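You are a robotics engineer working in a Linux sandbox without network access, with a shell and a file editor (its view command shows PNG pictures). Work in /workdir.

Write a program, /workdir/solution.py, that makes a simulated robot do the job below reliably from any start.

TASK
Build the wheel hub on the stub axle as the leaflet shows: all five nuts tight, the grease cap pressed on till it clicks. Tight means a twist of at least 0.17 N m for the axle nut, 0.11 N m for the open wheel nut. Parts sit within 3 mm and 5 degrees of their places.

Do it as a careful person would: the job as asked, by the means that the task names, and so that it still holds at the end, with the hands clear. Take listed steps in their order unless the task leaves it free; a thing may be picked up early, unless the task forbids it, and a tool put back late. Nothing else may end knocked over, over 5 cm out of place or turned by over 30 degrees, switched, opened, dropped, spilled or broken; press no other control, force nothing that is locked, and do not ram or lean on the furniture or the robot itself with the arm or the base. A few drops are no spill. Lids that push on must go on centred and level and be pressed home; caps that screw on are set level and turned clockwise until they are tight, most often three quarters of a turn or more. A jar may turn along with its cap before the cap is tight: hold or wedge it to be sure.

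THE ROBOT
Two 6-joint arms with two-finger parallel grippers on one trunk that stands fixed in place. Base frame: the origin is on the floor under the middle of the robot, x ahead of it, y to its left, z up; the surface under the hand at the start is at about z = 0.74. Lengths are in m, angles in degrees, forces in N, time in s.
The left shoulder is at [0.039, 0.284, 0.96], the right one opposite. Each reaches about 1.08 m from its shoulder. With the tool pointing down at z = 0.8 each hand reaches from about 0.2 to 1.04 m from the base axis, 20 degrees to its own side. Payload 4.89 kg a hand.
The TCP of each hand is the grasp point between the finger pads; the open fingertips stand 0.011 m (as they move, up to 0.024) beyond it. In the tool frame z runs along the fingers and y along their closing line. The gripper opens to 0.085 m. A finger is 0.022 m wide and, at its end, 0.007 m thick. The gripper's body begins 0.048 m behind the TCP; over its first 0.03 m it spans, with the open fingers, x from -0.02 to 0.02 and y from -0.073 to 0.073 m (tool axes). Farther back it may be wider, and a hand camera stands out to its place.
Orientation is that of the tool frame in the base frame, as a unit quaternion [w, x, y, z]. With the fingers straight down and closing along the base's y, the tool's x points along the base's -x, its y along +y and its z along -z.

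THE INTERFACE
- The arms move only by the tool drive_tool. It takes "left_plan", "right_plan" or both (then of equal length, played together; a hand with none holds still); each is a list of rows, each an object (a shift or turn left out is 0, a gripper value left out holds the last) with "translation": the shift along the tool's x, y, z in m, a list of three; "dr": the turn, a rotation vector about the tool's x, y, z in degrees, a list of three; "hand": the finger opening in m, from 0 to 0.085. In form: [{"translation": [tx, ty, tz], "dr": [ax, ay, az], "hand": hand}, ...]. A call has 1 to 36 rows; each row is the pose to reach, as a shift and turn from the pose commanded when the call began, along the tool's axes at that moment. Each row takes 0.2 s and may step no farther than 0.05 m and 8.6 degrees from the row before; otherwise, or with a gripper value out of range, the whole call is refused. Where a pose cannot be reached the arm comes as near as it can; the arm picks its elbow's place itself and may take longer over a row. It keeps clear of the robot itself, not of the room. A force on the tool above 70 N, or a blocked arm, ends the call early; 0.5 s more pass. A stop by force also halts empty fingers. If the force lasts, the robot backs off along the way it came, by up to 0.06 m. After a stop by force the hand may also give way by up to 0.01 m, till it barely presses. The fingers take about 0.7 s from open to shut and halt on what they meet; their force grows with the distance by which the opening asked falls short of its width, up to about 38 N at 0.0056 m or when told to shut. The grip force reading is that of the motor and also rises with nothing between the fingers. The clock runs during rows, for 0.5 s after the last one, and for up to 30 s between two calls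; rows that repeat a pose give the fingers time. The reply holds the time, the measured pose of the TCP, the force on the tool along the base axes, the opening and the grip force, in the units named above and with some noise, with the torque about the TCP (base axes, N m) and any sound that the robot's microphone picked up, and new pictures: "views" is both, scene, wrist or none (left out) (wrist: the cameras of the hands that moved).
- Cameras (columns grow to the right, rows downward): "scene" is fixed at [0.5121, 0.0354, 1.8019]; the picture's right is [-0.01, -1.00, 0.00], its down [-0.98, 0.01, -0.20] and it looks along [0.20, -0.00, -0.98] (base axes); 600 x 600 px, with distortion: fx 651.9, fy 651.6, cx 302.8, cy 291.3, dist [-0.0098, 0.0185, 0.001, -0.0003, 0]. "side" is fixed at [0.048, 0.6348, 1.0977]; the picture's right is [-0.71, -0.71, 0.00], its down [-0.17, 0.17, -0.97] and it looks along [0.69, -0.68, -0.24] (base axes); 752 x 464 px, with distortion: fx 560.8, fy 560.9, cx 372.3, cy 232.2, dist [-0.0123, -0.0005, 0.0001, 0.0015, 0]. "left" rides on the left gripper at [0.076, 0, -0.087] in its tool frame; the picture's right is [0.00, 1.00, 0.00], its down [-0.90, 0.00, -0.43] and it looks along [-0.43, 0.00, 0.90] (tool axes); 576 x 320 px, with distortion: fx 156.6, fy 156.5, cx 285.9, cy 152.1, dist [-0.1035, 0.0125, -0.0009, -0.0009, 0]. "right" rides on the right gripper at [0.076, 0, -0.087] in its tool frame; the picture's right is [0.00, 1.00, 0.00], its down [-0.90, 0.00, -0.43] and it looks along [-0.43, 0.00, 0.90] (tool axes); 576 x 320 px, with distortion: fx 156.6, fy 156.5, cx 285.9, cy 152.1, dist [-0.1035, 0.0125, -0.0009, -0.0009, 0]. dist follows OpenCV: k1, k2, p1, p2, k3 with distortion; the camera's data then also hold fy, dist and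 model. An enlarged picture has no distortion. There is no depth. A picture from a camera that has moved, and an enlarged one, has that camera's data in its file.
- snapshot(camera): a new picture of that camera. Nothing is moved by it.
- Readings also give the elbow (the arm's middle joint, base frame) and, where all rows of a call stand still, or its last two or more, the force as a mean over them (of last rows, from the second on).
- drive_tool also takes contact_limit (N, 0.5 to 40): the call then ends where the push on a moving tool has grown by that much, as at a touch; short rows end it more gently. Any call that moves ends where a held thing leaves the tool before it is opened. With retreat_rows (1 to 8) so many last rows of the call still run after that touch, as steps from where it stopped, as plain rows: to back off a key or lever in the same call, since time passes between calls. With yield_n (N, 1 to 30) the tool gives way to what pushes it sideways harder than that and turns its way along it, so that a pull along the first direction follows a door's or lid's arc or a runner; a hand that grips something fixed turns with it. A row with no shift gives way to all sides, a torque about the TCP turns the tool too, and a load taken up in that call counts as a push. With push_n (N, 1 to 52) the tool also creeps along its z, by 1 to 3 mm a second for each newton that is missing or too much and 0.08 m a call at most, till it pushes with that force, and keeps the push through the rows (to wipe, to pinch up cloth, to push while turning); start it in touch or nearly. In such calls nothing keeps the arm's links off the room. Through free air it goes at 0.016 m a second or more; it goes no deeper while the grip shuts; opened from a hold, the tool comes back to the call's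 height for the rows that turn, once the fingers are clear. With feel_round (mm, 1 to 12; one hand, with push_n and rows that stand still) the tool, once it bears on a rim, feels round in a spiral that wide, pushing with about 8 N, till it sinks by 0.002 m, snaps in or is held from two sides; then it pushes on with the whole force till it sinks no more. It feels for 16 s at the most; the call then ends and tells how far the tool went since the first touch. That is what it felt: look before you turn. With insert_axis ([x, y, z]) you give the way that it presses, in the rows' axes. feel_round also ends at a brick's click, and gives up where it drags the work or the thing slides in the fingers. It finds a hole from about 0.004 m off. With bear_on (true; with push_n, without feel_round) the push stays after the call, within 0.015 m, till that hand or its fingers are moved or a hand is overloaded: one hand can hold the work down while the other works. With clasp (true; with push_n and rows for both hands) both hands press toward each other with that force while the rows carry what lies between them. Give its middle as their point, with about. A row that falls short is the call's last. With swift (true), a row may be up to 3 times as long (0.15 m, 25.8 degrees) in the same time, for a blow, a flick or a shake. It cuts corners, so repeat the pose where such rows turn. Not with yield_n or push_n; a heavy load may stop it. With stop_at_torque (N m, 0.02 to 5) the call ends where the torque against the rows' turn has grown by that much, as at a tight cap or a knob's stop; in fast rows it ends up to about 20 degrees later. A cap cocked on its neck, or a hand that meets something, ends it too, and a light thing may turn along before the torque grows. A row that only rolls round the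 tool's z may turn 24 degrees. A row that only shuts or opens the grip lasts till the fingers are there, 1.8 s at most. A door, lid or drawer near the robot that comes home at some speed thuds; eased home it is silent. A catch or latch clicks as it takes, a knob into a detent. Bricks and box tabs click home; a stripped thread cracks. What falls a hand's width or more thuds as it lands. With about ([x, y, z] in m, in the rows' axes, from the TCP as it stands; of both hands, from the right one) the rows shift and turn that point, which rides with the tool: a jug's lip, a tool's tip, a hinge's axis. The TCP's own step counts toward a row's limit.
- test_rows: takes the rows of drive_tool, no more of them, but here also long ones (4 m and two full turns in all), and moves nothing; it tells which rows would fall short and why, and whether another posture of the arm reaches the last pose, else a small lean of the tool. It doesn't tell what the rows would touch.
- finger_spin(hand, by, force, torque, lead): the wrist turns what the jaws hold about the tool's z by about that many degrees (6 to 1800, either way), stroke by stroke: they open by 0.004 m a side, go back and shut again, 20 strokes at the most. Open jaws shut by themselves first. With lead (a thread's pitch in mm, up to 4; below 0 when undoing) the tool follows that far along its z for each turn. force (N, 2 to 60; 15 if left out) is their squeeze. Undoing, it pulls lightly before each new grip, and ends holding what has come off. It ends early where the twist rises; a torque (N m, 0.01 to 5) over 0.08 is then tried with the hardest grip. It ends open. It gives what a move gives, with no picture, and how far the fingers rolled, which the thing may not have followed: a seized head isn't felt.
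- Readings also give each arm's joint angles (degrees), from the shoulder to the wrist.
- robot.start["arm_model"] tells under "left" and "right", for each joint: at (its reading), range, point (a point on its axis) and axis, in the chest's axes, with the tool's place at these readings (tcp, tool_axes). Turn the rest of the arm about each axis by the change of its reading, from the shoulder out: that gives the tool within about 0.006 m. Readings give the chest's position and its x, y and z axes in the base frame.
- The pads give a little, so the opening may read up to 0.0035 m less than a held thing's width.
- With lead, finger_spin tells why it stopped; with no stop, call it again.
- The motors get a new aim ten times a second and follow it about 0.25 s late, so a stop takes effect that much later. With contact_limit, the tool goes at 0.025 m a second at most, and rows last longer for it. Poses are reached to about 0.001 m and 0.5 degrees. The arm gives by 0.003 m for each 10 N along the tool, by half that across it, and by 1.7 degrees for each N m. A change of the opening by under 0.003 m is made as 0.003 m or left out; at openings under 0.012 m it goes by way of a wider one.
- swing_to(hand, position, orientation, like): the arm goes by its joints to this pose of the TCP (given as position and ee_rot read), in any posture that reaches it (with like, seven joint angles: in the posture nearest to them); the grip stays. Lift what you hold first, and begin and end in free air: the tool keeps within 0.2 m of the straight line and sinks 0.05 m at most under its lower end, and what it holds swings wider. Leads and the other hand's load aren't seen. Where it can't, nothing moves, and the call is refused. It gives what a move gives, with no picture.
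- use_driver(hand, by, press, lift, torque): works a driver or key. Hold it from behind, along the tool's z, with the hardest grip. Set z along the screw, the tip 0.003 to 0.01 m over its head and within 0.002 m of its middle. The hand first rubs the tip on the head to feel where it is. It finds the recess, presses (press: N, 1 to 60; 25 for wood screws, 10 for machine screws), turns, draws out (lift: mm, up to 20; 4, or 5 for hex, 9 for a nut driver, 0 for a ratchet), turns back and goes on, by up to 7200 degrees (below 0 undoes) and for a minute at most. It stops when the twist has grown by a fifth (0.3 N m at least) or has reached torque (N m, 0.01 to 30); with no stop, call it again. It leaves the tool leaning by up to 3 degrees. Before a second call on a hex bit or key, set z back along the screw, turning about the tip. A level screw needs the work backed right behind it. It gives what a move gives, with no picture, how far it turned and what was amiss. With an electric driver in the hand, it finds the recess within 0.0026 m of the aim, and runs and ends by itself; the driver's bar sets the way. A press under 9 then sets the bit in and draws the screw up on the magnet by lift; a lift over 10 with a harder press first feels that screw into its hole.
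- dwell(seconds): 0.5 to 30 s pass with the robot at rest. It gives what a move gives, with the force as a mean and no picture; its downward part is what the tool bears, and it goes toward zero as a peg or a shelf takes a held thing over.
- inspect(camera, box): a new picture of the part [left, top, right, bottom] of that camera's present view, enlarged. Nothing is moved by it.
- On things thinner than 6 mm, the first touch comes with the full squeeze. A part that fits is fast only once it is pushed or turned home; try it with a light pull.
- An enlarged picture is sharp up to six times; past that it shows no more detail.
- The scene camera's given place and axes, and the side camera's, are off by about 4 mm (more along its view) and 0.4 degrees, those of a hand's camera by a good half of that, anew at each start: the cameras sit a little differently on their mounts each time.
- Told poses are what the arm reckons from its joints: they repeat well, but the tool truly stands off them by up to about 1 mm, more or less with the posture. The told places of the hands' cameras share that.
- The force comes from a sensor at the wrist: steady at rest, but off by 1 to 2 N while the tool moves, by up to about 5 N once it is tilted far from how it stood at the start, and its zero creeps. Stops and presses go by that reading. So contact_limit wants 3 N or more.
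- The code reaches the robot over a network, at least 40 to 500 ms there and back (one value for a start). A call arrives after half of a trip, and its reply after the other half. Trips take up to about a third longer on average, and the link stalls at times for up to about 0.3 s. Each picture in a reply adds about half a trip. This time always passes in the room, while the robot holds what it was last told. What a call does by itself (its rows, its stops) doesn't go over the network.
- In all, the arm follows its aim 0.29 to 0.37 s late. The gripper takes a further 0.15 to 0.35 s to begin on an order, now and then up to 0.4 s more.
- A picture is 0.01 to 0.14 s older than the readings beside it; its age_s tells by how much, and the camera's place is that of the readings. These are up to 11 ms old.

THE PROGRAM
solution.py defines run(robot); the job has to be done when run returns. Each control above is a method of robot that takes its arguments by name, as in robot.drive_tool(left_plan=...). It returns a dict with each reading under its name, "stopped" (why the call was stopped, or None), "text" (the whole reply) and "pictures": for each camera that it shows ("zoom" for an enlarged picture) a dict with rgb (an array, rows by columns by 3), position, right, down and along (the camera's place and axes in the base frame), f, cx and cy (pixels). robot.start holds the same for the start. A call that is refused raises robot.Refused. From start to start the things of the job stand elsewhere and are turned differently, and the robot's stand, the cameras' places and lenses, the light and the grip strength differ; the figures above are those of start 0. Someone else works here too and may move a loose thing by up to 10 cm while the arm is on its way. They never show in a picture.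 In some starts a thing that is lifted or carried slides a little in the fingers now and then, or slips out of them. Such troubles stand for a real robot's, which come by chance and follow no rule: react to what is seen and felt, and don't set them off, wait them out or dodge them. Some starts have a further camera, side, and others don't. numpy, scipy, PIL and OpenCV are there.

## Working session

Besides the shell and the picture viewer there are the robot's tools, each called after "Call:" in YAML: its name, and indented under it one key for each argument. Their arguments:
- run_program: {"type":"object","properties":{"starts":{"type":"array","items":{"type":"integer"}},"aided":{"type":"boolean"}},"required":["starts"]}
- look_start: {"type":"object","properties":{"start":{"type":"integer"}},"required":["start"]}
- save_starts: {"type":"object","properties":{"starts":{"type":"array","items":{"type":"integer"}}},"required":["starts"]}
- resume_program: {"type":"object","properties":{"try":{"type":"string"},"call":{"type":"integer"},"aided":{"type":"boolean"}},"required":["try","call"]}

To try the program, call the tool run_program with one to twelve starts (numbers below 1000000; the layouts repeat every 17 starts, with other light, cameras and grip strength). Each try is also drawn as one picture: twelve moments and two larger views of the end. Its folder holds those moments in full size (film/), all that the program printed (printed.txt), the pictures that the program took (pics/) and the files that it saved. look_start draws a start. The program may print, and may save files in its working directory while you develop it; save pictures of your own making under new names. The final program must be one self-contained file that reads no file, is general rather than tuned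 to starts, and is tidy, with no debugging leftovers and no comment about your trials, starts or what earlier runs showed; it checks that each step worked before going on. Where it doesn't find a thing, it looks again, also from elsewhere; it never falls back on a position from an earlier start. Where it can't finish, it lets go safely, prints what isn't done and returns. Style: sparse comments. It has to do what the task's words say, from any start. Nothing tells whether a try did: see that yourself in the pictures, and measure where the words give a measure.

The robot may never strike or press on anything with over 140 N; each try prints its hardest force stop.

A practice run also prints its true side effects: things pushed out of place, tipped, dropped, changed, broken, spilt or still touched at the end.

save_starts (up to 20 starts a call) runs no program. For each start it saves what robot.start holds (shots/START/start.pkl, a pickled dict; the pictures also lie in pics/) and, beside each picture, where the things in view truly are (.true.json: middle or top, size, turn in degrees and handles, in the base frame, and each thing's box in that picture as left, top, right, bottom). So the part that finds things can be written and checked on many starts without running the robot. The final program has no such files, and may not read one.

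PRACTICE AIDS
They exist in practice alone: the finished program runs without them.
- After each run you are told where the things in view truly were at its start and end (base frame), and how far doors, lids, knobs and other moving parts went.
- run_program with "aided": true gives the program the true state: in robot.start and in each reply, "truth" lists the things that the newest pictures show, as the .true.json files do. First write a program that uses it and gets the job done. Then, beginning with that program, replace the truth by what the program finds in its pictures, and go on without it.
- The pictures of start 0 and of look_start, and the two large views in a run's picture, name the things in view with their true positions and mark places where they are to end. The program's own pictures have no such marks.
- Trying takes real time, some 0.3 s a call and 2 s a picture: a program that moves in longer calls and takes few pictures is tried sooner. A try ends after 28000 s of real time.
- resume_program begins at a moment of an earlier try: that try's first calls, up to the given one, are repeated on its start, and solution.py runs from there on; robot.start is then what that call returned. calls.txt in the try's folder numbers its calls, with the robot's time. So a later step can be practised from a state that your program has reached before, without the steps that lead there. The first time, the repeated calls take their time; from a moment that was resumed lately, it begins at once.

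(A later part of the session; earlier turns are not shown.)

```bash
cd /workdir && cat src/e_job.py
```

```text
TRAVEL_HEIGHT = 0.125
WORKPLACE = np.array([(-0.15, -0.3), (0, 0.3)])
ATTEMPTS = 10


class Handler:
    """Finds the parts and brings them to the left hand."""

    def __init__(self, robot):
        readings = dict(robot.start)
        self.left, self.right = (Hand(robot, readings, side) for side in ('left', 'right'))
        self.scene = robot.start['pictures'].get('scene') or robot.snapshot(camera='scene')['pictures']['scene']
        self.scene_error = np.zeros(3)
        self.bench, self.candidates, self.first_tiles = Bench(), [], []

    def travel(self, hand, p, R, opening=None):
        """Up, across over everything on the table, and gently down."""
        if p is not hand.rest:
            self.park(self.right if hand is self.left else self.left)
        start, end = self.crossing(hand, p, R)
        if gap(start, end) < 0.003 and np.linalg.norm(rotvec_of(R.T @ hand.aim.R)) < 0.05:
            start = end = p + UP * max(0, hand.aim.p[2] - p[2])
        if start[2] > hand.aim.p[2] + MM and not hand.move(start, step=0.015):
            raise Setback('the hand was stopped on its way up')
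        for q, T in self.route(hand, end, R):
            if not hand.move(q, T, opening=opening):
                raise Setback('the hand was stopped on its way across')
        if end[2] > p[2] + MM and not hand.move(p, R, 0.005, contact_limit=8):
            raise Setback('the hand met something on its way down')

    def crossing(self, hand, p, R):
        """The ends of the way across; a load bound for the table is kept low if nothing tall is between."""
        hull, bench = hand.hull, self.bench
        for height in (0.07 if bench.left_over(HUB) else 0.05, TRAVEL_HEIGHT):
            start, end = (q + UP * max(0, bench.level + height - q[2] - (hull @ T[2]).min())
                          for q, T in ((hand.aim.p, hand.aim.R), (p, R)))
            lift = start - hand.aim.p
            if hand.load and end[2] > p[2] + MM and clearance(np.vstack(
                    [q + lift + hull @ T.T for q, T in hand.rows(end - lift, R, 0.015)]), bench.around()) > 0.015:
                break
        return start, end

    def route(self, hand, p, R):
        """The straight way, or one that bends toward the robot to pass the leaflet."""
        rows, hull = hand.rows(p, R, 0.03), hand.hull[::5]
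        tent = 1 - np.abs(np.linspace(-1, 1, len(rows) + 1)[1:])
        for bend in (0, 0.04, 0.08, 0.12, 0.16):
            swept = np.vstack([q - (bend * s, 0, 0) + hull @ T.T for s, (q, T) in zip(tent, rows)])
            if not self.bench.leaflet or clearance(swept, [self.bench.leaflet]) > 0.005:
                q, T = rows[(len(rows) - 1) // 2]
                return [(q - (bend, 0, 0), T), (p, R)] if bend else [(p, R)]
        return [(p, R)]

    def park(self, hand):
        if gap(hand.aim.p, hand.rest) > 0.02:
            self.travel(hand, hand.rest, attitude(0), OPEN)

    def scene_pictures(self):
        """The whole bench from the scene camera, then its enlarged parts."""
        self.park(self.left)
        self.park(self.right)
        eye, axes = np.array(self.scene['position']), camera_axes(self.scene)
        pixels = raw_pixels(self.scene, eye, axes, lattice(0.025, *AREA[1]) + AREA[0])
        boxes = [[0, 0, *self.scene['rgb'].shape[1::-1]]] + tile_boxes(self.scene, pixels)
        return [self.left.call('inspect', camera='scene', box=box)['pictures']['zoom'] for box in boxes]

    def scene_view(self, picture):
        return View(picture, np.array(picture['position']) - self.scene_error, camera_axes(picture))

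    def hand_views(self, middle):
        """The bench from the hands' cameras, one viewpoint after another."""
        for turn, (x, y) in product((0, 150), ((-0.05, -0.12), (-0.05, 0.16), (-0.1, -0.35), (0.1, 0))):
            p = middle + (x, y, 0.2)
            hand = self.left if self.left.wrist(p, attitude(self.left.heading(p))) is not None else self.right
            while hand.wrist(p, attitude(hand.heading(p))) is None:
                p -= 0.02 * unit(p - hand.base)
            self.travel(hand, p, attitude(hand.heading(p) + turn), OPEN)
            region = lattice(0.02, 0.16, 0.16) + np.r_[p[:2], self.bench.level]
            yield from (hand.view(box=box) for box in tile_boxes(hand.lens, hand.pixels(region)))

    def find_axle(self, whole):
        """Finds the stub axle from the scene camera, or else from the hands, and measures it from close by."""
        views = chain([whole], self.hand_views(AREA[0]))
        axle = next(filter(None, (self.bench.find_large(view, AXLE, 90) for view in views)), None)
        if not axle:
            raise Setback('the stub axle is not to be seen')
        for height, margin in ((0.19, 0.03), (0.17, 0.004)):
            self.travel(self.left, axle.p + UP * height, attitude(self.left.heading(axle.p)), OPEN)
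            view = self.left.view_of(axle, margin)
            axle = view.refine(axle, margin, 10, height_spread=0.004, lean_spread=0.1)
            log('axle', axle); view.draw([axle], f'{count()}_axle')  #D
            if axle.match < 0.6:
                raise Setback('the stub axle is not where it was seen')
        return Body(AXLE, axle.p, about_z(axle.yaw))

    def calibrate(self, hand):
        """Tries one background after another until the hand's camera shows the fingers well."""
        for x, y in ((0.62, 0.2), (0.66, 0.05), (0.56, 0.1)):
            if hand.calibrate() > 0.93:
                return
            self.travel(hand, np.array([x, y * hand.sign, TABLE + 0.2]), attitude(0), OPEN)
        if not hand.calibrate():
            raise Setback(f'the {hand.side} camera does not show the fingers well')

    def prepare(self):
        """Calibrates the hands' cameras on the fingers and the scene camera on the axle, and takes stock."""
        bench = self.bench
        self.calibrate(self.left)
        self.calibrate(self.right)
        pictures = self.scene_pictures()
        whole = self.scene_view(pictures[0])
        keep(whole)  #D
        bench.leaflet = bench.find_large(whole, LEAFLET, 70, LEAFLET_AREA)
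        bench.axle = self.find_axle(whole)
        bench.level = bench.axle.p[2]
        shown = whole.fit(whole.refine(bench.axle, 0.03, 0), 0.015, (0.1, 0.1, 5))
        if shown.match > 0.6:
            self.scene_error += shown.p - bench.axle.p
        bench.leaflet = bench.leaflet and self.scene_view(pictures[0]).refine(bench.leaflet, 0.02, 0, height_spread=0.004)
        log('scene error', self.scene_error * 1000, shown, bench.leaflet)  #D
        self.survey(pictures)
        places = np.array([b.p[:2] for b in bench.loose if b.match > SURE] + list(bench.axle.p[:2] + WORKPLACE))
        bench.extent = places.min(0), places.max(0)

    def survey(self, pictures=None):
        """Takes stock with the scene camera; what stands nowhere is sought on its side where something is new."""
        bench = self.bench
        whole, *tiles = pictures or self.scene_pictures()
        for k, p in enumerate([whole] + tiles): keep(self.scene_view(p), f's{k}')  #D
        bench.loose, bench.blocked = [], []
        hub = bench.find_large(self.scene_view(whole), HUB, 90) if bench.left_over(HUB) else None
        poses = [standing(shape) for shape in PARTS if shape is not HUB and bench.left_over(shape)]
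        found = [b for tile in tiles for b in bench.spot(self.scene_view(tile), poses)] + ([hub] if hub else [])
        bench.take_stock(found)
        poses = [fallen(shape) for shape in bench.unfound() for fallen in (lying, upside_down)]
        if any(poses):
            for tile, earlier in zip(tiles, self.first_tiles):
                found += bench.spot(self.scene_view(tile), poses, self.scene_view(earlier))
            bench.take_stock(found)
        self.candidates, self.first_tiles = found, self.first_tiles or tiles

    def search_for(self, shape):
        """Looks from the hands for a part that the scene camera misses."""
        bench = self.bench
        for view in self.hand_views(bench.axle.p):
            self.candidates += (list(filter(None, [bench.find_large(view, HUB, 90)])) if shape is HUB
                                else bench.spot(view, [standing(shape), lying(shape), upside_down(shape)]))
            bench.take_stock(self.candidates)
            if any(b.shape is shape and bench.trust(b) > SURE for b in bench.loose):
                break

    def look_at(self, hand, part):
        """Measures a loose part with the hand's camera, however it stands or lies."""
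        bench, shape, margin = self.bench, part.shape, 0.014
        view, others = hand.view_of(part, margin), bench.fixtures
        bench.loose.remove(part)
        place = bench.ground(part.middle[None])[0]
        places = [place, np.r_[place[:2], bench.level + PEG_SHOULDER]] if shape is WASHER else [place]
        fits = [view.refine(Body(shape, p), margin, 90, others) for p in places]
        fits += [view.refine(b.shifted(place), margin, 0, others) for b in upside_down(shape)]
        for poses, spread in ((lying(shape), 1), (leaning(shape), 10)):
            if poses and max(b.match for b in fits) < 0.88:
                start = view.search([b.shifted(place) for b in poses], lattice(1.5 * MM, margin, margin), 1.5 * MM, others)
                fits.append(view.fit(start[0], 0.006, (spread, spread, 10), others, (12, 8, 5, 3, 2, 2)))
        seen = max(fits, key=lambda b: b.match)
        log('look', part, '->', seen, [round(b.match, 2) for b in fits]); view.draw([seen], f'{count()}_{shape.name}', others)  #D
        if seen.match < 0.62:
            bench.phantoms.append(part)
            raise Setback(f'the {shape.name} is not where it was seen')
        bench.loose.append(seen)
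        return seen

    def pick(self, hand, part, to_mount):
        """Takes a loose part after a close look; tells whether there was room to."""
        bench, shape = self.bench, part.shape
        grip = bench.grip(hand, part, to_mount)[0]
        for _ in range(3):
            if grip is None:
                return False
            log('grip', grip, f'room {grip.room*1000:.1f}')  #D
            rise = UP * (part.highest + 0.035 + fingertip(shape.width) - grip.p[2])
            self.travel(hand, grip.p + bench.way_out(grip, part) + rise, grip.R, grip.shape.opening)
            part = self.look_at(hand, part)
            grip = bench.grip(hand, part, to_mount)[0]
            if grip and (np.linalg.norm(rotvec_of(grip.R.T @ hand.aim.R)) < np.radians(25)
                         and gap(grip.p + bench.way_out(grip, part), hand.aim.p) < 0.03):
                break
        else:
            return False
        out = bench.way_out(grip, part)
        hand.move(grip.p + out + rise, grip.R, 0.01, grip.shape.opening, contact_limit=8)
        if hand.move(grip.p + out, grip.R, 0.005, contact_limit=8) and out.any():
            hand.move(grip.p, grip.R, 0.005, contact_limit=8)
        if np.linalg.norm(hand.tool.p - grip.p) > (0.007 if shape is WASHER else 0.004):
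            raise Setback(f'something is in the way at the {shape.name}')
        hand.shut()
        widest = 2 * shape.radius if shape.sides and part.tilt > 8 else shape.width
        if not shape.width - 0.0035 < hand.width < widest + 0.002:
            raise Setback(f'the fingers did not close squarely on the {shape.name}')
        bench.loose.remove(part)
        hand.load = part.shifted(-hand.tool.R[:, 1] * hand.tool.local(part.middle)[1]).relative_to(hand.tool)
        if out.any() and not hand.move(grip.p + out + UP * 0.006, step=0.005, contact_limit=10):
            raise Setback(f'the {shape.name} catches under the flange')
        return True

    def set_down(self, hand):
        """Stands the load on a free place where the left hand can take it squarely."""
        bench, shape = self.bench, hand.load.shape
        for place in bench.free_places(shape, hand.tool.p, self.left)[:150]:
            pose = bench.roomiest(hand, [hand.holding(place, yaw) for yaw in range(0, 360, 20)])[0]
            if pose:
                bench.blocked.append(place)
                self.travel(hand, pose.p + UP * 0.035, pose.R)
                if hand.move(pose.p - UP * 0.012, pose.R, 0.004, contact_limit=5) or hand.tool.p[2] > pose.p[2] + 0.012:
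                    raise Setback(f'the {shape.name} does not come to rest on the table')
                bench.blocked.pop()
                break
        else:
            hand.move(hand.aim.p + UP * (bench.level - hand.held.lowest - 0.006), step=0.004, contact_limit=5)
        held = hand.held
        hand.release()
        settled = held.turned(turned(swing(held.axis, UP))) if held.tilt < 30 else held
        bench.loose.append(settled.resting_on(np.r_[held.middle[:2], bench.level]))

    def shift(self, part):
        """Moves a part, or else what is in its way, to where the left hand can take it squarely."""
        bench, hands = self.bench, (self.left, self.right)
        for thing in [part] + bench.hindrances(hands, part):
            costs = [bench.grip(hand, thing, False)[1] for hand in hands]
            if min(costs) < np.inf:
                hand = hands[np.argmin(costs)]
                if thing is not part:
                    bench.blocked += [part.middle, thing.middle]
                if self.pick(hand, thing, False):
                    self.set_down(hand)
                return
        bench.phantoms.append(part)
        raise Setback(f'neither hand gets at the {part.shape.name}')

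    def fetch(self, shape):
        """Ends with a part of that shape in the left hand."""
        bench = self.bench
        needed = SURE if sum(b.shape is shape for b in bench.phantoms) % 3 == 2 else DOUBTFUL
        if not any(b.shape is shape and bench.trust(b) > needed for b in bench.loose):
            self.search_for(shape)
        for _ in range(6):
            parts = [b for b in bench.loose if b.shape is shape]
            if not parts:
                break
            costs = [bench.grip(self.left, b, True)[1] for b in parts]
            cost, part = min(zip(costs, parts),
                             key=lambda pair: (bench.trust(pair[1]) < SURE, pair[0], gap(pair[1].p, self.left.base)))
            if cost == np.inf:
                self.shift(part)
            elif self.pick(self.left, part, True):
                return
        raise Setback(f'no {shape.name} is at hand')

    def let_go(self):
        """Empties the hands, setting down what they carry."""
        for hand in (self.left, self.right):
            if hand.load:
                self.set_down(hand)
            elif hand.width < OPEN - 0.003:
                hand.release()
```

```bash
cd /workdir && cat src/f_build.py src/dbg.py; cat dev/build.py dev/ed.py dev/off.py dev/surv.py dev/chk.py dev/absent.py dev/mkres.py
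```

```text
class Builder(Handler):
    """Puts the parts on in the leaflet's order; heights are those of undersides, over the table."""

    def attempt(self, step, *arguments):
        """Runs a step, and after a setback looks the bench over and runs it again."""
        for tries in range(ATTEMPTS):
            try:
                if tries:
                    self.let_go()
                    if self.bench.extent:
                        self.survey()
                return step(*arguments, again=tries > 0)
            except Setback as setback:
                log('SETBACK', setback); print('setback:', setback); dump_state(self, 'setback')  #D
                if tries == ATTEMPTS - 1:
                    raise

    def start(self, again):
        self.prepare()

    def seat(self, shape, height):
        return Body(shape, self.bench.axle.p + UP * height)

    def on_spindle(self, seat, rise, margin=0.002):
        """The part as the left camera shows it at its seat or up to rise above; None if it isn't there."""
        view, others = self.left.view_of(seat, margin + 0.004, rise), self.bench.fixtures
        step = max(0.8 * MM, view.metres_per_pixel(seat.p))
        shifts = lattice(step, margin, margin, rise / 2 + 0.002) + UP * rise / 2
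        poses = yaws(seat, seat.shape.period, np.degrees(1.5 * step / seat.shape.radius))
        starts = view.search(poses, shifts, step, others)[0], view.search(poses, lattice(step / 2, MM, MM), step, others)[0]
        seen = max((view.fit(start, (0.001, 0.001, 0.003), (2, 2, 8), others, reaches)
                    for start in starts for reaches in ((6, 4, 3, 2, 2), (2, 2, 2))), key=lambda b: b.match)
        log('spindle', seen, f'off {(seen.p - seat.p) * 1000}'); view.draw([seen], f'{count()}_on', others)  #D
        needed = 0.7 if seat.shape in (BEARING, SPACER) else 0.57
        return seen if seen.match > needed and gap(seen.p, seat.p) < margin + 0.002 else None

    def look_over(self, spindle, seat, margin=0.002, opening=OPEN):
        """Looks for a part anywhere on a spindle, from a second side if need be."""
        hand, tip = self.left, spindle.p + UP * spindle.shape.height
        for turn in (0, 60):
            self.travel(hand, tip + UP * 0.057, attitude(hand.heading(tip) + turn), opening)
            seen = self.on_spindle(seat, tip[2] - seat.p[2], margin)
            if seen:
                return seen
        return None

    def bring_over(self, p, yaw):
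        """Carries the load to the spindle at p and measures it there."""
        hand = self.left
        pose = hand.holding(np.r_[p[:2], self.bench.level + TRAVEL_HEIGHT], yaw)
        self.travel(hand, pose.p, pose.R)
        hand.look_at_load()

    def lower(self, tip, yaw, bottom, home):
        """Slides the load over the spindle's tip until it bears, which has to be below home."""
        hand = self.left
        pose = hand.holding(tip + UP * 0.004, yaw)
        hand.move(pose.p + UP * 0.004, pose.R, 0.005, contact_limit=8)
        hand.move(pose.p, pose.R, 0.002, contact_limit=8)
        for spiral in (2, 3, 4, None):
            hand.move(np.r_[pose.p[:2], hand.tool.p[2] - hand.held.lowest + bottom - 0.004], pose.R, 0.002,
                      contact_limit=6)
            log('lowered', hand.held, 'off', (hand.held.middle - tip)[:2] * 1000, f'lowest {(hand.held.lowest - self.bench.level) * 1000:.1f}')  #D
            if hand.held.lowest < home:
                return
            if spiral:
                borne = hand.tool.p[2]
                hand.stay(3, push_n=10, feel_round=spiral)
                if hand.tool.p[2] < borne - 0.0015:
                    pose.p = hand.tool.p
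                else:
                    hand.move(np.r_[pose.p[:2], borne + 0.002], pose.R, 0.002)
        raise Setback(f'the {hand.load.shape.name} jams on its way down')

    def put_on_axle(self, seat, home):
        axle = self.bench.axle.p
        yaw = self.left.heading(axle)
        self.fetch(seat.shape)
        self.bring_over(axle, yaw)
        self.lower(axle + UP * AXLE.height, yaw, seat.p[2], axle[2] + home)

    def tamp(self, part, seat, force):
        """Presses down a ring that hangs on the axle, with one fingertip on its high side."""
        hand, opening = self.left, 0.046 if part.shape is HUB else 0.024
        heading = hand.heading(seat.p)
        R = attitude(heading + wrapped(bearing_of(part.axis) + 90 - heading, 180))
        top = seat.p + UP * (part.shape.height + fingertip(opening))
        self.travel(hand, top + UP * (part.p[2] - seat.p[2] + 0.01), R, opening)
        hand.move(top - UP * 0.006, R, 0.002, contact_limit=force)

    def mount(self, shape, height, home, again):
        seat = self.seat(shape, height)
        if not (again and self.look_over(self.bench.axle, seat)):
            self.put_on_axle(seat, home)
            self.left.release()
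        for force in (12, 20, 30, None):
            seen = self.look_over(self.bench.axle, seat)
            if seen and seen.p[2] < seat.p[2] + 0.0018 and seen.tilt < 2:
                self.bench.fitted.append(Body(shape, seat.p, about_z(seen.yaw)))
                return
            if not (seen and force):
                raise Setback(f'the {shape.name} is not in its seat')
            self.tamp(seen, seat, force)

    def clear_round_axle(self, again):
        """Moves away what the hub's flange would cover."""
        bench = self.bench
        for _ in range(5):
            self.survey()
            covered = [b for b in bench.loose if b.shape not in (HUB, PEG, WASHER) and bench.trust(b) > DOUBTFUL
                       and gap(b.middle, bench.axle.p) < ASIDE + b.shape.radius - 0.005]
            if not covered:
                return
            for part in covered:
                if part in bench.loose:
                    self.shift(part)
        raise Setback('there is no room round the axle')

    def take_flats(self, nut):
        """Sets the open fingers squarely round a nut on its thread."""
        hand, shape = self.left, nut.shape
        p = nut.middle + UP * (shape.grip_height - shape.height / 2 + fingertip(shape.width))
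        now = hand.angles(hand.aim.p, hand.aim.R)[0]
        yaw = now + wrapped(nut.yaw + 30 - now, 60)
        yaw -= 60 * np.sign(yaw - hand.heading(p)) * (abs(yaw - hand.heading(p)) > 150)
        if hand.width < shape.width + PLAY - 0.003:
            hand.stay(1, shape.width + PLAY)
        if not hand.move(p, attitude(yaw), 0.004, contact_limit=8):
            raise Setback(f'the fingers met something round the {shape.name}')

    def twist(self, torque):
        """Turns the gripped nut on by degrees; tells whether it stood that twist."""
        hand = self.left
        rest = np.mean([hand.stay(1)['left_wrist_torque'][2] for _ in range(3)])
        hand.shut()
        p, (yaw, lean), twists = hand.aim.p, hand.angles(hand.aim.p, hand.aim.R), [0]
        for k in range(1, 20):
            hand.drive([(p, attitude(yaw - k, lean))] * 2)
            twists.append(hand.reading('wrist_torque')[2] - rest)
            if min(twists[-2:]) > torque or twists[-1] > 1.4 * torque:
                break
        else:
            k = None
        log('twists', np.array(twists), 'rest', rest)  #D
        hand.release()
        return k is not None

    def tighten(self, seat, torque, moved=lambda p: None):
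        """Runs down the nut between the fingers, and returns it once it is seated and tight."""
        hand, shape = self.left, seat.shape
        for _ in range(10):
            hand.load = None
            reply = hand.call('finger_spin', hand='left', by=1800, lead=1.5, torque=0.8 * torque)
            hand.aim = hand.tool
            nut = self.on_spindle(seat, 0.022, 0.004)
            if not nut:
                raise Setback(f'the {shape.name} is no longer on its thread')
            seat.p[:2] = nut.p[:2]
            moved(nut.p)
            self.take_flats(nut)
            if 'twist' in str(reply['stopped']):
                if nut.p[2] > seat.p[2] + 0.0025:
                    raise Setback(f'the {shape.name} binds before its seat')
                if self.twist(torque):
                    return nut
        raise Setback(f'the {shape.name} does not come tight')

    def fasten_axle_nut(self, again):
        seat = self.seat(AXLE_NUT, 93.5 * MM)
        seen = again and self.look_over(self.bench.axle, seat)
        if seen:
            self.take_flats(seen)
        else:
            self.put_on_axle(seat.shifted(UP * 9 * MM), 105 * MM)
        self.bench.fitted.append(self.tighten(seat, 0.26))

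    def press_cap(self, again):
        hand, seat = self.left, self.seat(CAP, 84 * MM)
        if not (again and self.look_over(self.bench.axle, seat)):
            hand.sounds.clear()
            self.put_on_axle(seat, 87.5 * MM)
            hand.release()
        top = seat.p + UP * (CAP.height + fingertip(0))
        self.travel(hand, top + UP * 0.012, attitude(hand.heading(top)))
        hand.shut()
        hand.move(top - UP * 0.003, step=0.002, contact_limit=5)
        for force in (15, 25, 35, 45, 52):
            if any('snap' in sound or 'click' in sound for sound in hand.sounds):
                break
            hand.stay(8, push_n=force)
        clicked = any('snap' in sound or 'click' in sound for sound in hand.sounds)
        seen = self.look_over(self.bench.axle, seat)
        if not (clicked and seen and seen.p[2] < seat.p[2] + 0.0025):
            raise Setback('the grease cap has not clicked home')
        self.bench.fitted.append(seat)

    def fasten_wheel_nut(self, number, again):
        hand, bench = self.left, self.bench
        stud = studs_of(bench.hub)[number]
        yaw = hand.heading(stud.p) + wrapped(stud.yaw - hand.heading(stud.p), 180)
        seen = again and self.look_over(stud, Body(WHEEL_NUT, stud.p), 0.012, WHEEL_NUT.width + PLAY)
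        if seen:
            hand.move(np.r_[seen.p[:2], hand.aim.p[2]])
            self.take_flats(seen)
        else:
            self.fetch(WHEEL_NUT)
            self.bring_over(stud.p, yaw)
            view, others = hand.view_of(stud, 0.014), [hand.held] + [b for b in bench.fitted if b.shape is CAP]
            seen = view.refine(stud, 0.012, 0, others, 0.0005, 0.1)
            log('stud', stud, '->', seen); view.draw([seen], f'{count()}_stud', others)  #D
            if seen.match < 0.55:
                raise Setback('the stud is not where it was')
            bench.turn_hub(number, seen.p)
            self.lower(seen.p + UP * STUD.height, yaw, stud.p[2] + 0.01, stud.p[2] + 0.015)
        seat = Body(WHEEL_NUT, np.r_[seen.p[:2], stud.p[2] + 0.0017])
        bench.fitted.append(self.tighten(seat, 0.22, lambda p: bench.turn_hub(number, p)))


def run(robot):
    builder = Builder(robot)
    steps = [('finding the parts', builder.start),
             ('inner bearing', builder.mount, BEARING, 40 * MM, 70 * MM),
             ('spacer', builder.mount, SPACER, 54 * MM, 70 * MM),
             ('making room for the hub', builder.clear_round_axle),
             ('hub', builder.mount, HUB, 40 * MM, 43 * MM),
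             ('outer bearing', builder.mount, BEARING, 76 * MM, 87 * MM),
             ('washer', builder.mount, WASHER, 90 * MM, 100 * MM),
             ('axle nut', builder.fasten_axle_nut),
             ('grease cap', builder.press_cap)]
    steps += [(f'wheel nut {k + 1}', builder.fasten_wheel_nut, number) for k, number in enumerate((0, 2, 1, 3))]
    steps = hook(builder, steps)  #D
    try:
        while steps:
            log('=====', steps[0][0]); dump_state(builder, steps[0][0])  #D
            builder.attempt(*steps[0][1:])
            steps.pop(0)
    except Setback as setback:
        print(f'Not done: {", ".join(step[0] for step in steps)} ({setback}).')
    try:
        builder.let_go()
        builder.park(builder.left)
        builder.park(builder.right)
    except Setback as setback:
        print(f'The hands are not clear: {setback}.')


import pickle
np.set_printoptions(suppress=True, precision=2, linewidth=200)
_N = [0]
def count(): return f'{_N[0]:04d}'
_LOG = []
def out(*a):
    if not _LOG: _LOG.append(open('log.txt', 'w'))
    print(*a, file=_LOG[0], flush=True)
def log(*a): out('   ', *a)
def keep(view, tag=''):
    s = dict(rgb=cv2.imencode('.png', view.rgb)[1], f=view.f, cx=view.centre[0], cy=view.centre[1], eye=view.eye, axes=view.axes)
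    if hasattr(view, 'tool'): s.update(p=view.tool.p, R=view.tool.R, w=view.tool.shape.half * 2e-3)
    pickle.dump(s, open(f'view_{count()}{tag}.pkl', 'wb'))
def trace(h, name, a, r):
    _N[0] += 1
    if name == 'inspect': return
    opts = {k: v for k, v in a.items() if 'plan' not in k}
    plan = a.get(h.side + '_plan')
    extra = [l for l in r['text'].split('\n') if not l.startswith(('time', 'left_', 'right_', 'chest', 'left joints allow', 'right joints allow'))]
    if name == 'test_rows':
        out(f'[{_N[0]}] test_rows', r['text'][:200]); return
    t = h.tool; yaw, lean = h.angles(t.p, t.R)
    out(f'[{_N[0]}] {r.get("time")} {h.side[0].upper()} {name[:6]}', f'n{len(plan)}' if plan else '', f'h{plan[-1]["hand"]*1000:.0f}' if plan and 'hand' in plan[-1] else '', opts or '', (t.p * 1000).round(1), f'yaw {yaw:.1f}', np.degrees(lean[:2]).round(1),
          'F', np.array(r.get(h.side + '_mean force', h.reading('force'))).round(1), 'T', h.reading('wrist_torque'), f'w {h.width*1000:.1f} g {h.reading("gripper_force")}', ' | '.join(extra).replace('the force on the tool changed by as much as was asked', 'CONTACT').split('; the commanded')[0])

def hook(builder, steps): return steps
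def _pack(b): return b and (b.shape.name if b.shape else None, b.p, b.R, b.match)
def _unpack(t): return t and Body(next((v for v in globals().values() if isinstance(v, Shape) and v.name == t[0]), None), *t[1:])
def dump_state(B, tag):
    b = B.bench
    pickle.dump(dict(tag=tag, level=b.level, extent=b.extent, axle=_pack(b.axle), leaflet=_pack(b.leaflet), loose=[_pack(x) for x in b.loose], fitted=[_pack(x) for x in b.fitted],
        err=B.scene_error, hands=[(_pack(h.mount), _pack(h.load)) for h in (B.left, B.right)]), open(f'state_{count()}.pkl', 'wb'))
def load_state(B, path):
    s = pickle.load(open(path, 'rb')); b = B.bench
    b.level, b.extent, b.axle, b.leaflet = s['level'], s['extent'], _unpack(s['axle']), _unpack(s['leaflet'])
    b.loose, b.fitted, B.scene_error = [_unpack(x) for x in s['loose']], [_unpack(x) for x in s['fitted']], s['err']
    if hasattr(B, 'left'):
        for h, (m, l) in zip((B.left, B.right), s['hands']): h.mount, h.load = _unpack(m), _unpack(l)
import sys,glob,re
final='final' in sys.argv[1:]
extra=[a for a in sys.argv[1:] if a.endswith('.py')]
out=''
for f in sorted(glob.glob('/workdir/src/[a-z]_*.py')):
    out+=open(f).read()
if final:
    out='\n'.join(l for l in out.split('\n') if not l.rstrip().endswith('#D'))
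    out=re.sub(r'\n{4,}','\n\n\n',out); out=re.sub(r'\n\n\n(?= )','\n\n',out).rstrip()+'\n'
else:
    out+=open('/workdir/src/dbg.py').read()
    open('/workdir/dev/lib.py','w').write(out)
    for e in extra: out+='\n\n'+open(e).read()
if 'lib' not in sys.argv[1:]: open('/workdir/solution.py','w').write(out)
compile(out,'solution.py','exec')
def sub(path, old, new):
    s=open(path).read(); assert old in s, (path, old[:60]); open(path,'w').write(s.replace(old,new))
def between(path, a, b, new):
    s=open(path).read(); i=s.index(a); j=s.index(b,i) if b else len(s); open(path,'w').write(s[:i]+new+s[j:])
A,B,C,D,E_,F=['/workdir/src/'+n for n in ('a_shapes.py','b_vision.py','c_hand.py','d_bench.py','e_job.py','f_build.py')]
import sys,time,os,types; sys.path.insert(0,'/workdir/dev')
from util import *
import lib
from lib import *
os.chdir('/tmp')
lib.log=print
class FakeHand(Hand):
    def __init__(s,side,p=(0.6,0,0.9),R=DOWN,w=0.085):
        s.side=side; s.sign=1 if side=='left' else -1; s.base=np.array([0.06,0.42*s.sign,0.96]); s.rest=np.array([0.32,0.55*s.sign,1.0])
        s.aim=Body(None,p,R); s.load=None; s.w=w; s.mount=None
    @property
    def width(s): return s.w
    @property
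    def tool(s): return Body(Gripper(s.w),s.aim.p,s.aim.R)
def state(run,start,n):
    B=Builder.__new__(Builder); B.bench=Bench(); B.left,B.right=FakeHand('left'),FakeHand('right')
    fs=sorted(glob.glob(f'/workdir/runs/{run:03d}_start{start}/state_*.pkl'))
    load_state(B,[f for f in fs if int(f[-8:-4])<=n][-1]); return B
def view(run,start,n): return load_view(f'/workdir/runs/{run:03d}_start{start}/view_{n:04d}.pkl',lib)
import sys; sys.path.insert(0,'/workdir/dev')
from off import *
import resource
lib.keep=lambda *a:None
out=[]
lib.log=lambda *a: out.append(' '.join(map(str,a)))
def pics(n):
    fs=sorted(glob.glob(n+'*.pkl'),key=lambda f:int(f[len(n):-4])); R=[]
    for f in fs:
        s=pickle.load(open(f,'rb'))
        R.append(dict(rgb=cv2.imdecode(s['rgb'],1),f=s['f'],cx=s['cx'],cy=s['cy'],position=s['eye'],right=s['axes'][:,0],down=s['axes'][:,1],along=s['axes'][:,2]))
    return R
for a in sys.argv[1:]:
    run,start,*which=map(int,a.split(':'))
    fs=[f[:-5] for f in sorted(glob.glob(f'/workdir/runs/{run:03d}_start{start}/view_*s0.pkl'))]
    first=pics(fs[0])
    for k,n in enumerate(fs):
        num=int(n.split('view_')[1][:4])
        if which and not (k==0 if which[0]==0 else which[0]<num<which[0]+60): continue
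        B=state(run,start,num+1); B.scene_error=np.zeros(3); B.first_tiles=first[1:] if k else []
        if not B.bench.axle: B=state(run,start,num+12); B.scene_error=np.zeros(3); B.first_tiles=[]
        t=time.time(); out.clear(); B.survey(pics(n))
        print(run,start,num,f'{time.time()-t:.0f}s',resource.getrusage(0).ru_maxrss//1024,'MB',[l for l in out if 'stock' in l][-1],flush=True)
import sys,re,glob
import numpy as np
for run in sys.argv[1:]:
    for d in sorted(glob.glob(f'/workdir/runs/{int(run):03d}_start*'),key=lambda s:int(s.split('start')[1])):
        L=open(d+'/log.txt').read()
        tw=[max(map(float,m.split())) for m in re.findall(r'twists \[([^\]]*)\]',L)]
        heard=re.findall(r'heard: ([^|\n]*)',L)
        hs={}
        for h in heard: hs[h.strip()[:28]]=hs.get(h.strip()[:28],0)+1
        F=[np.linalg.norm(list(map(float,m.split()))) for m in re.findall(r' F \[([^\]]*)\]',L)]
        print(d.split('/')[-1],'twists',np.round(tw,2),hs,'feel',L.count('feel_round'),'tamp',len(re.findall(r"contact_limit': (12|20|30)",L)),'maxF',round(max(F)),re.findall(r'SETBACK (.*)',L))
import sys,re; sys.path.insert(0,'/workdir/dev')
from off import *
lib.keep=lambda *a:None
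got=[]; lib.log=lambda *a: got.append(a[1])
View.draw=lambda *a:None
nxt={'spacer':(SPACER,54),'hub':(HUB,40),'outer bearing':(BEARING,76),'washer':(WASHER,90),'axle nut':(AXLE_NUT,93.5)}
res={}
for d in sorted(glob.glob('/workdir/runs/018_start*')+glob.glob('/workdir/runs/020_start*')):
    run,s=int(d.split('/')[-1][:3]),int(d.split('start')[1])
    n=last=0
    for l in open(d+'/log.txt'):
        if l[0]=='[': n=int(l[1:l.index(']')])
        elif 'spindle' in l: last=n+1
        elif '=====' in l and l.split('===== ')[1].strip() in nxt:
            name=l.split('===== ')[1].strip(); sh,h=nxt[name]
            if name=='hub': continue
            try: v=view(run,s,last)
            except Exception: continue
            B=state(run,s,n+1); B.left.view_of=lambda *a:v
            seat=B.seat(sh,h*MM); r=B.on_spindle(seat,(108.6-h)*MM)
            res.setdefault(name,[]).append((round(got[-1].match,2),r is not None))
for k,v in res.items(): print(k,' '.join(f'{m}{"!"*ok}' for m,ok in sorted(v)))
import sys
run,start,st,step=sys.argv[1:5]
d=f'/workdir/runs/{int(run):03d}_start{start}'
open('/workdir/dev/x_res.py','w').write(f'''
def hook(B, steps):
    import glob
    load_state(B, '{d}/state_{int(st):04d}.pkl')
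    for h in (B.left, B.right):
        if h.width > 0.07 or h.load and abs(h.width - h.load.shape.width) > 0.005: h.load = None
    n = sorted(glob.glob('{d}/view_*s0.pkl'))[0][:-5]
    for f in sorted(glob.glob(n + '*.pkl'), key=lambda f: int(f[len(n):-4]))[1:]:
        s = pickle.load(open(f, 'rb'))
        B.first_tiles.append(dict(rgb=cv2.imdecode(s['rgb'], 1), f=s['f'], cx=s['cx'], cy=s['cy'], position=s['eye'] + B.scene_error, right=s['axes'][:, 0], down=s['axes'][:, 1], along=s['axes'][:, 2]))
    B.bench.extent = np.minimum(B.bench.extent[0], B.bench.axle.p[:2] + WORKPLACE[0]), np.maximum(B.bench.extent[1], B.bench.axle.p[:2] + WORKPLACE[1])
    k = [s[0] for s in steps].index('{step}')
    pre = [('survey', lambda again: (B.let_go(), B.survey()))] if {len(sys.argv) > 5 and 'survey' in sys.argv[5:]} else []
    return pre + steps[k:k + {next((a for a in sys.argv[5:] if a.isdigit()), 99)}]
''')
```

```bash
cd /workdir && grep -h "spindle <bearing" runs/02[01]_start*/log.txt | awk '{print $0}' | sed 's/ \+/ /g' | awk -F' m ' '{split($2,a,">"); if (a[1]<0.86) print $0}' ; grep -l "spindle <bearing.* m 0\.[67]" runs/0{18,20,21}_start*/log.txt
```

```text
 spindle <bearing [771.6 151.1 776.5] yaw -0.1 lean [0.4 0.5] m 0.25> off [ 1.04 1.83 -2.76]
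 spindle <bearing [770.1 150.8 778.6] yaw 0.0 lean [-0.4 0.3] m 0.25> off [-0.54 1.52 -0.64]
 spindle <bearing [720.1 100. 779.1] yaw 0.0 lean [-0. -0.] m 0.85> off [ 0.24 -0.07 0.61]
 spindle <bearing [821.2 251.2 778. ] yaw -0.0 lean [-0.1 0.5] m 0.24> off [ 0.36 1.09 -0.31]
 spindle <bearing [819.3 248.2 775.3] yaw -0.1 lean [ 0.5 -0.1] m 0.23> off [-1.54 -1.97 -3.01]
 spindle <bearing [721.6 99.5 779.9] yaw 0.0 lean [-0.4 -0.1] m 0.85> off [-0.05 -0.1 0.51]
 spindle <bearing [720.4 100. 814.7] yaw 0.0 lean [0.1 1. ] m 0.46> off [-1.2 0.45 -0.66]
 spindle <bearing [720. 99.3 815.8] yaw -0.1 lean [-0.5 0.4] m 0.45> off [-1.64 -0.27 0.45]
 spindle <bearing [719.8 100.2 815.6] yaw -0.0 lean [-0.6 0.7] m 0.43> off [-1.84 0.67 0.3 ]
 spindle <bearing [720.1 99.4 815.7] yaw -0.1 lean [-0.4 0.6] m 0.46> off [-1.58 -0.15 0.32]
 spindle <bearing [720.3 100.3 814.5] yaw -0.0 lean [0.3 0.6] m 0.39> off [-1.31 0.73 -0.83]
 spindle <bearing [719.9 99.5 815.5] yaw -0.0 lean [-0.2 0.8] m 0.41> off [-1.72 -0.11 0.19]
 spindle <bearing [719.8 100.7 815.2] yaw 0.0 lean [0.4 0.6] m 0.44> off [-1.79 1.1 -0.17]
 spindle <bearing [719.8 99.5 815.6] yaw -0.0 lean [-0.4 0.9] m 0.46> off [-1.84 -0.1 0.24]
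 spindle <bearing [720.3 100.7 815.1] yaw -0.0 lean [0.3 0.2] m 0.42> off [-1.34 1.1 -0.23]
 spindle <bearing [719.9 99.4 815.6] yaw -0.0 lean [-0.6 0.8] m 0.44> off [-1.7 -0.14 0.3 ]
 spindle <bearing [720.2 100.3 815.1] yaw -0.1 lean [0.4 0.3] m 0.41> off [-1.45 0.71 -0.22]
 spindle <bearing [720. 99.3 815.7] yaw -0.1 lean [-0.6 0.9] m 0.45> off [-1.66 -0.23 0.33]
 spindle <bearing [720.3 99.6 813.3] yaw 0.0 lean [0.7 0.1] m 0.36> off [-1.35 0.08 -2.03]
 spindle <bearing [719.9 99.5 815.6] yaw -0.0 lean [-0.7 0.3] m 0.42> off [-1.75 -0.05 0.28]
 spindle <bearing [720.3 100.6 814.9] yaw 0.1 lean [0.3 0.4] m 0.37> off [-1.29 1.04 -0.42]
 spindle <bearing [720. 99.4 815.7] yaw -0.0 lean [-0.4 1. ] m 0.41> off [-1.65 -0.13 0.34]
 spindle <bearing [720.3 100.3 814.7] yaw 0.0 lean [0. 0.5] m 0.37> off [-1.3 0.74 -0.67]
 spindle <bearing [720. 99.3 815.7] yaw -0.1 lean [-0.6 0.8] m 0.43> off [-1.62 -0.26 0.4 ]
 spindle <bearing [719.8 248.9 813.6] yaw 0.3 lean [ 0.5 -0.5] m 0.45> off [-1.36 -0.77 -1.65]
 spindle <bearing [720.3 248.5 814.7] yaw -0.0 lean [0. 0.3] m 0.38> off [-0.92 -1.16 -0.6 ]
 spindle <bearing [721.4 99.6 780.2] yaw -0.7 lean [-0.5 0. ] m 0.84> off [ 0.13 -0.14 0.46]
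 spindle <bearing [770.2 150.7 815.2] yaw 0.0 lean [0.1 0.2] m 0.77> off [0.37 0.19 0.32]
 spindle <bearing [821.7 99. 820.3] yaw -0.0 lean [2.3 2.7] m 0.76> off [1.27 0.01 5.19]
 spindle <bearing [671.7 99.6 780.1] yaw -0.0 lean [0.1 0.4] m 0.27> off [ 0.8 0.44 -0.09]
 spindle <bearing [671.8 99.7 780.3] yaw 0.0 lean [-0. 0.5] m 0.26> off [0.97 0.5 0.06]
 spindle <bearing [719. 151.6 776.5] yaw -0.0 lean [ 0.4 -0.6] m 0.26> off [-1.53 1.77 -1.85]
 spindle <bearing [720.9 150.7 779.4] yaw -0.0 lean [-0.1 0.2] m 0.22> off [0.4 0.87 1.04]
 spindle <bearing [721.1 150. 814.3] yaw 0.0 lean [ 0.4 -0.4] m 0.85> off [ 0.6 0.11 -0.02]
 spindle <bearing [819. 150.5 815.5] yaw -0.0 lean [ 0.7 -0.5] m 0.47> off [-1.87 1.04 0.26]
 spindle <bearing [819.9 148.8 815.8] yaw 0.0 lean [-0.2 0.3] m 0.44> off [-0.92 -0.7 0.57]
 spindle <bearing [819.7 150.3 815.2] yaw -0.0 lean [-0.2 0.8] m 0.51> off [-1.14 0.76 -0.1 ]
 spindle <bearing [819.8 148.9 816.1] yaw 0.0 lean [-0.4 0.7] m 0.45> off [-1.03 -0.58 0.85]
 spindle <bearing [822.5 150.2 823.2] yaw -1.6 lean [0.2 2.3] m 0.63> off [1.67 0.74 7.91]
 spindle <bearing [821.6 151.3 820.6] yaw -0.1 lean [-1.6 5.8] m 0.83> off [0.81 1.79 5.3 ]
runs/021_start65/log.txt
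runs/021_start69/log.txt
runs/021_start74/log.txt
```

```bash
cd /workdir && python3 dev/chk.py 21; cat dev/dm.py; cat dev/util.py
```

```text
021_start56 twists [0.3  0.35 0.37 0.32 0.38] {'snap': 1} feel 0 tamp 1 maxF 13 []
021_start60 twists [0.29 0.36 0.33 0.32 0.32] {'snap': 1} feel 0 tamp 0 maxF 24 []
021_start65 twists [0.3  0.31 0.35 0.36 0.34 0.31] {'snap': 1} feel 0 tamp 0 maxF 24 []
021_start66 twists [0.3  0.33 0.34 0.37 0.38] {'snap': 1} feel 0 tamp 1 maxF 24 []
021_start67 twists [0.29 0.29 0.31 0.42 0.39 0.4 ] {'snap': 1} feel 0 tamp 1 maxF 24 []
021_start68 twists [0.26 0.31 0.33 0.4  0.33 0.39] {'snap': 1} feel 0 tamp 0 maxF 24 ['the fingers did not close squarely on the spacer']
021_start69 twists [0.29 0.31 0.34 0.4  0.32 0.38] {'snap': 1} feel 1 tamp 1 maxF 24 ['the spacer is not where it was seen']
021_start70 twists [0.28 0.32 0.38 0.31 0.38] {'snap': 1} feel 1 tamp 1 maxF 34 []
021_start71 twists [0.33 0.35 0.35 0.38 0.27 0.39] {'snap': 1} feel 1 tamp 1 maxF 24 []
021_start72 twists [0.33 0.4  0.33 0.32 0.31] {'snap': 1} feel 0 tamp 0 maxF 23 ['the bearing is not where it was seen']
021_start73 twists [0.29 0.26 0.3  0.28 0.36] {'snap': 1} feel 0 tamp 3 maxF 24 ['the bearing is not where it was seen', 'the washer is not in its seat', 'the wheel nut is no longer on its thread']
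021_start74 twists [0.26 0.38 0.31 0.35 0.37] {'snap': 1} feel 0 tamp 1 maxF 14 ['the bearing is not where it was seen', 'the bearing slipped out of the fingers', 'the wheel nut slipped out of the fingers']
import sys,glob; sys.path.insert(0,'/workdir/dev')
from util import *
# dm.py RUN:START:spec ...   spec = a-b | num | text
ims=[]
for arg in sys.argv[1:]:
    r,s,a=arg.split(':'); run=f'/workdir/runs/{int(r):03d}_start{s}'
    allf=sorted(glob.glob(f'{run}/dbg_*.jpg'))
    if a.replace('-','').isdigit():
        lo,hi=(list(map(int,a.split('-')))*2)[:2] if '-' not in a else map(int,a.split('-'))
        fs=[f for f in allf if lo<=int(f.split('dbg_')[1].split('_')[0])<=hi]
    else: fs=sorted(glob.glob(f'{run}/**/*{a}*g',recursive=True))
    ims+=[cv2.imread(f) for f in fs]
ims=[i if i.shape[0]<=320 else cv2.resize(i,None,fx=320/i.shape[0],fy=320/i.shape[0],interpolation=cv2.INTER_AREA) for i in ims]
montage(ims,min(3,len(ims)),'/tmp/a.png')
import json, glob, pickle, cv2, numpy as np
def loadpic(path):
    path=path[:-4] if path.endswith('.png') else path
    d=json.load(open(path+'.json'))
    for k in ('position','right','down','along','dist'):
        if k in d: d[k]=np.array(d[k],float)
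    d['rgb']=cv2.imread(path+'.png')[:,:,::-1].copy()
    return d
def truth(i):
    th={}
    for f in glob.glob(f'/workdir/shots/{i}/pics/*.true.json'):
        for t in json.load(open(f))['things']:
            th[(t['name'],tuple(t['centre']))]=t
    return list(th.values())
def proj(p,P):
    P=np.asarray(P,float)-p['position']
    z=P@p['along']; x=P@p['right']/z; y=P@p['down']/z
    if 'dist' in p:
        k1,k2,p1,p2,k3=p['dist']; r=x*x+y*y; g=1+k1*r+k2*r*r+k3*r**3
        x,y=x*g+2*p1*x*y+p2*(r+2*x*x), y*g+p1*(r+2*y*y)+2*p2*x*y
    return np.stack([x*p['f']+p['cx'],y*p.get('fy',p['f'])+p['cy']],-1)
def back(p,uv,z):
    uv=np.asarray(uv,float).reshape(-1,1,2)
    K=np.array([[p['f'],0,p['cx']],[0,p.get('fy',p['f']),p['cy']],[0,0,1]])
    n=cv2.undistortPoints(uv,K,p.get('dist',np.zeros(5))).reshape(-1,2)
    d=n[:,:1]*p['right']+n[:,1:]*p['down']+p['along']
    return p['position']+d*((z-p['position'][2])/d[:,2:])
def montage(ims,cols,out,bgr=True):
    ims=list(ims); h=max(i.shape[0] for i in ims); w=max(i.shape[1] for i in ims)
    rows=-(-len(ims)//cols); M=np.zeros((rows*h,cols*w,3),np.uint8)
    for k,i in enumerate(ims):
        if i.ndim==2: i=np.dstack([i]*3)
        M[k//cols*h:k//cols*h+i.shape[0],k%cols*w:k%cols*w+i.shape[1]]=i
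    cv2.imwrite(out,M if bgr else M[:,:,::-1])
def plane_view(p,origin,ex,ey,xr,yr,res,grid=None):
    xs=np.arange(xr[0],xr[1],res); ys=np.arange(yr[1],yr[0],-res)
    X,Y=np.meshgrid(xs,ys)
    P=np.asarray(origin)+X[...,None]*np.asarray(ex)+Y[...,None]*np.asarray(ey)
    uv=proj(p,P).astype(np.float32)
    im=cv2.remap(p['rgb'],uv[...,0],uv[...,1],cv2.INTER_CUBIC)[:,:,::-1].copy()
    if grid:
        ov=im.copy()
        for x in np.arange(np.ceil(xr[0]/grid),xr[1]/grid):
            u=int(round((x*grid-xr[0])/res)); cv2.line(ov,(u,0),(u,im.shape[0]),(0,255,255),1)
            if x%2==0: cv2.putText(im,'%g'%round(x*grid*1000,1),(u+2,12),0,0.4,(0,0,255),1); cv2.putText(ov,'%g'%round(x*grid*1000,1),(u+2,12),0,0.4,(0,0,255),1)
        for y in np.arange(np.ceil(yr[0]/grid),yr[1]/grid):
            v=int(round((yr[1]-y*grid)/res)); cv2.line(ov,(0,v),(im.shape[1],v),(0,255,255),1)
            if y%2==0: cv2.putText(im,'%g'%round(y*grid*1000,1),(2,v-2),0,0.4,(0,0,255),1); cv2.putText(ov,'%g'%round(y*grid*1000,1),(2,v-2),0,0.4,(0,0,255),1)
        im=cv2.addWeighted(im,0.7,ov,0.3,0)
    return im
def profile(p,c,xr,yr,res,grid=0.005):
    d=np.asarray(c)-p['position']; d[2]=0; d/=np.linalg.norm(d)
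    return plane_view(p,c,[d[1],-d[0],0],[0,0,1],xr,yr,res,grid)

def load_view(path, lib):
    s=pickle.load(open(path,'rb'))
    pic=dict(rgb=cv2.imdecode(s['rgb'],1),f=s['f'],cx=s['cx'],cy=s['cy'])
    v=lib.View(pic,s['eye'],s['axes']); v.name=path.split('view_')[1][:3]; v.tool=None
    if 'p' in s:
        v.tool=lib.Body(lib.Gripper(s['w']),s['p'],s['R']); v.blockers=[v.tool]
    return v
```

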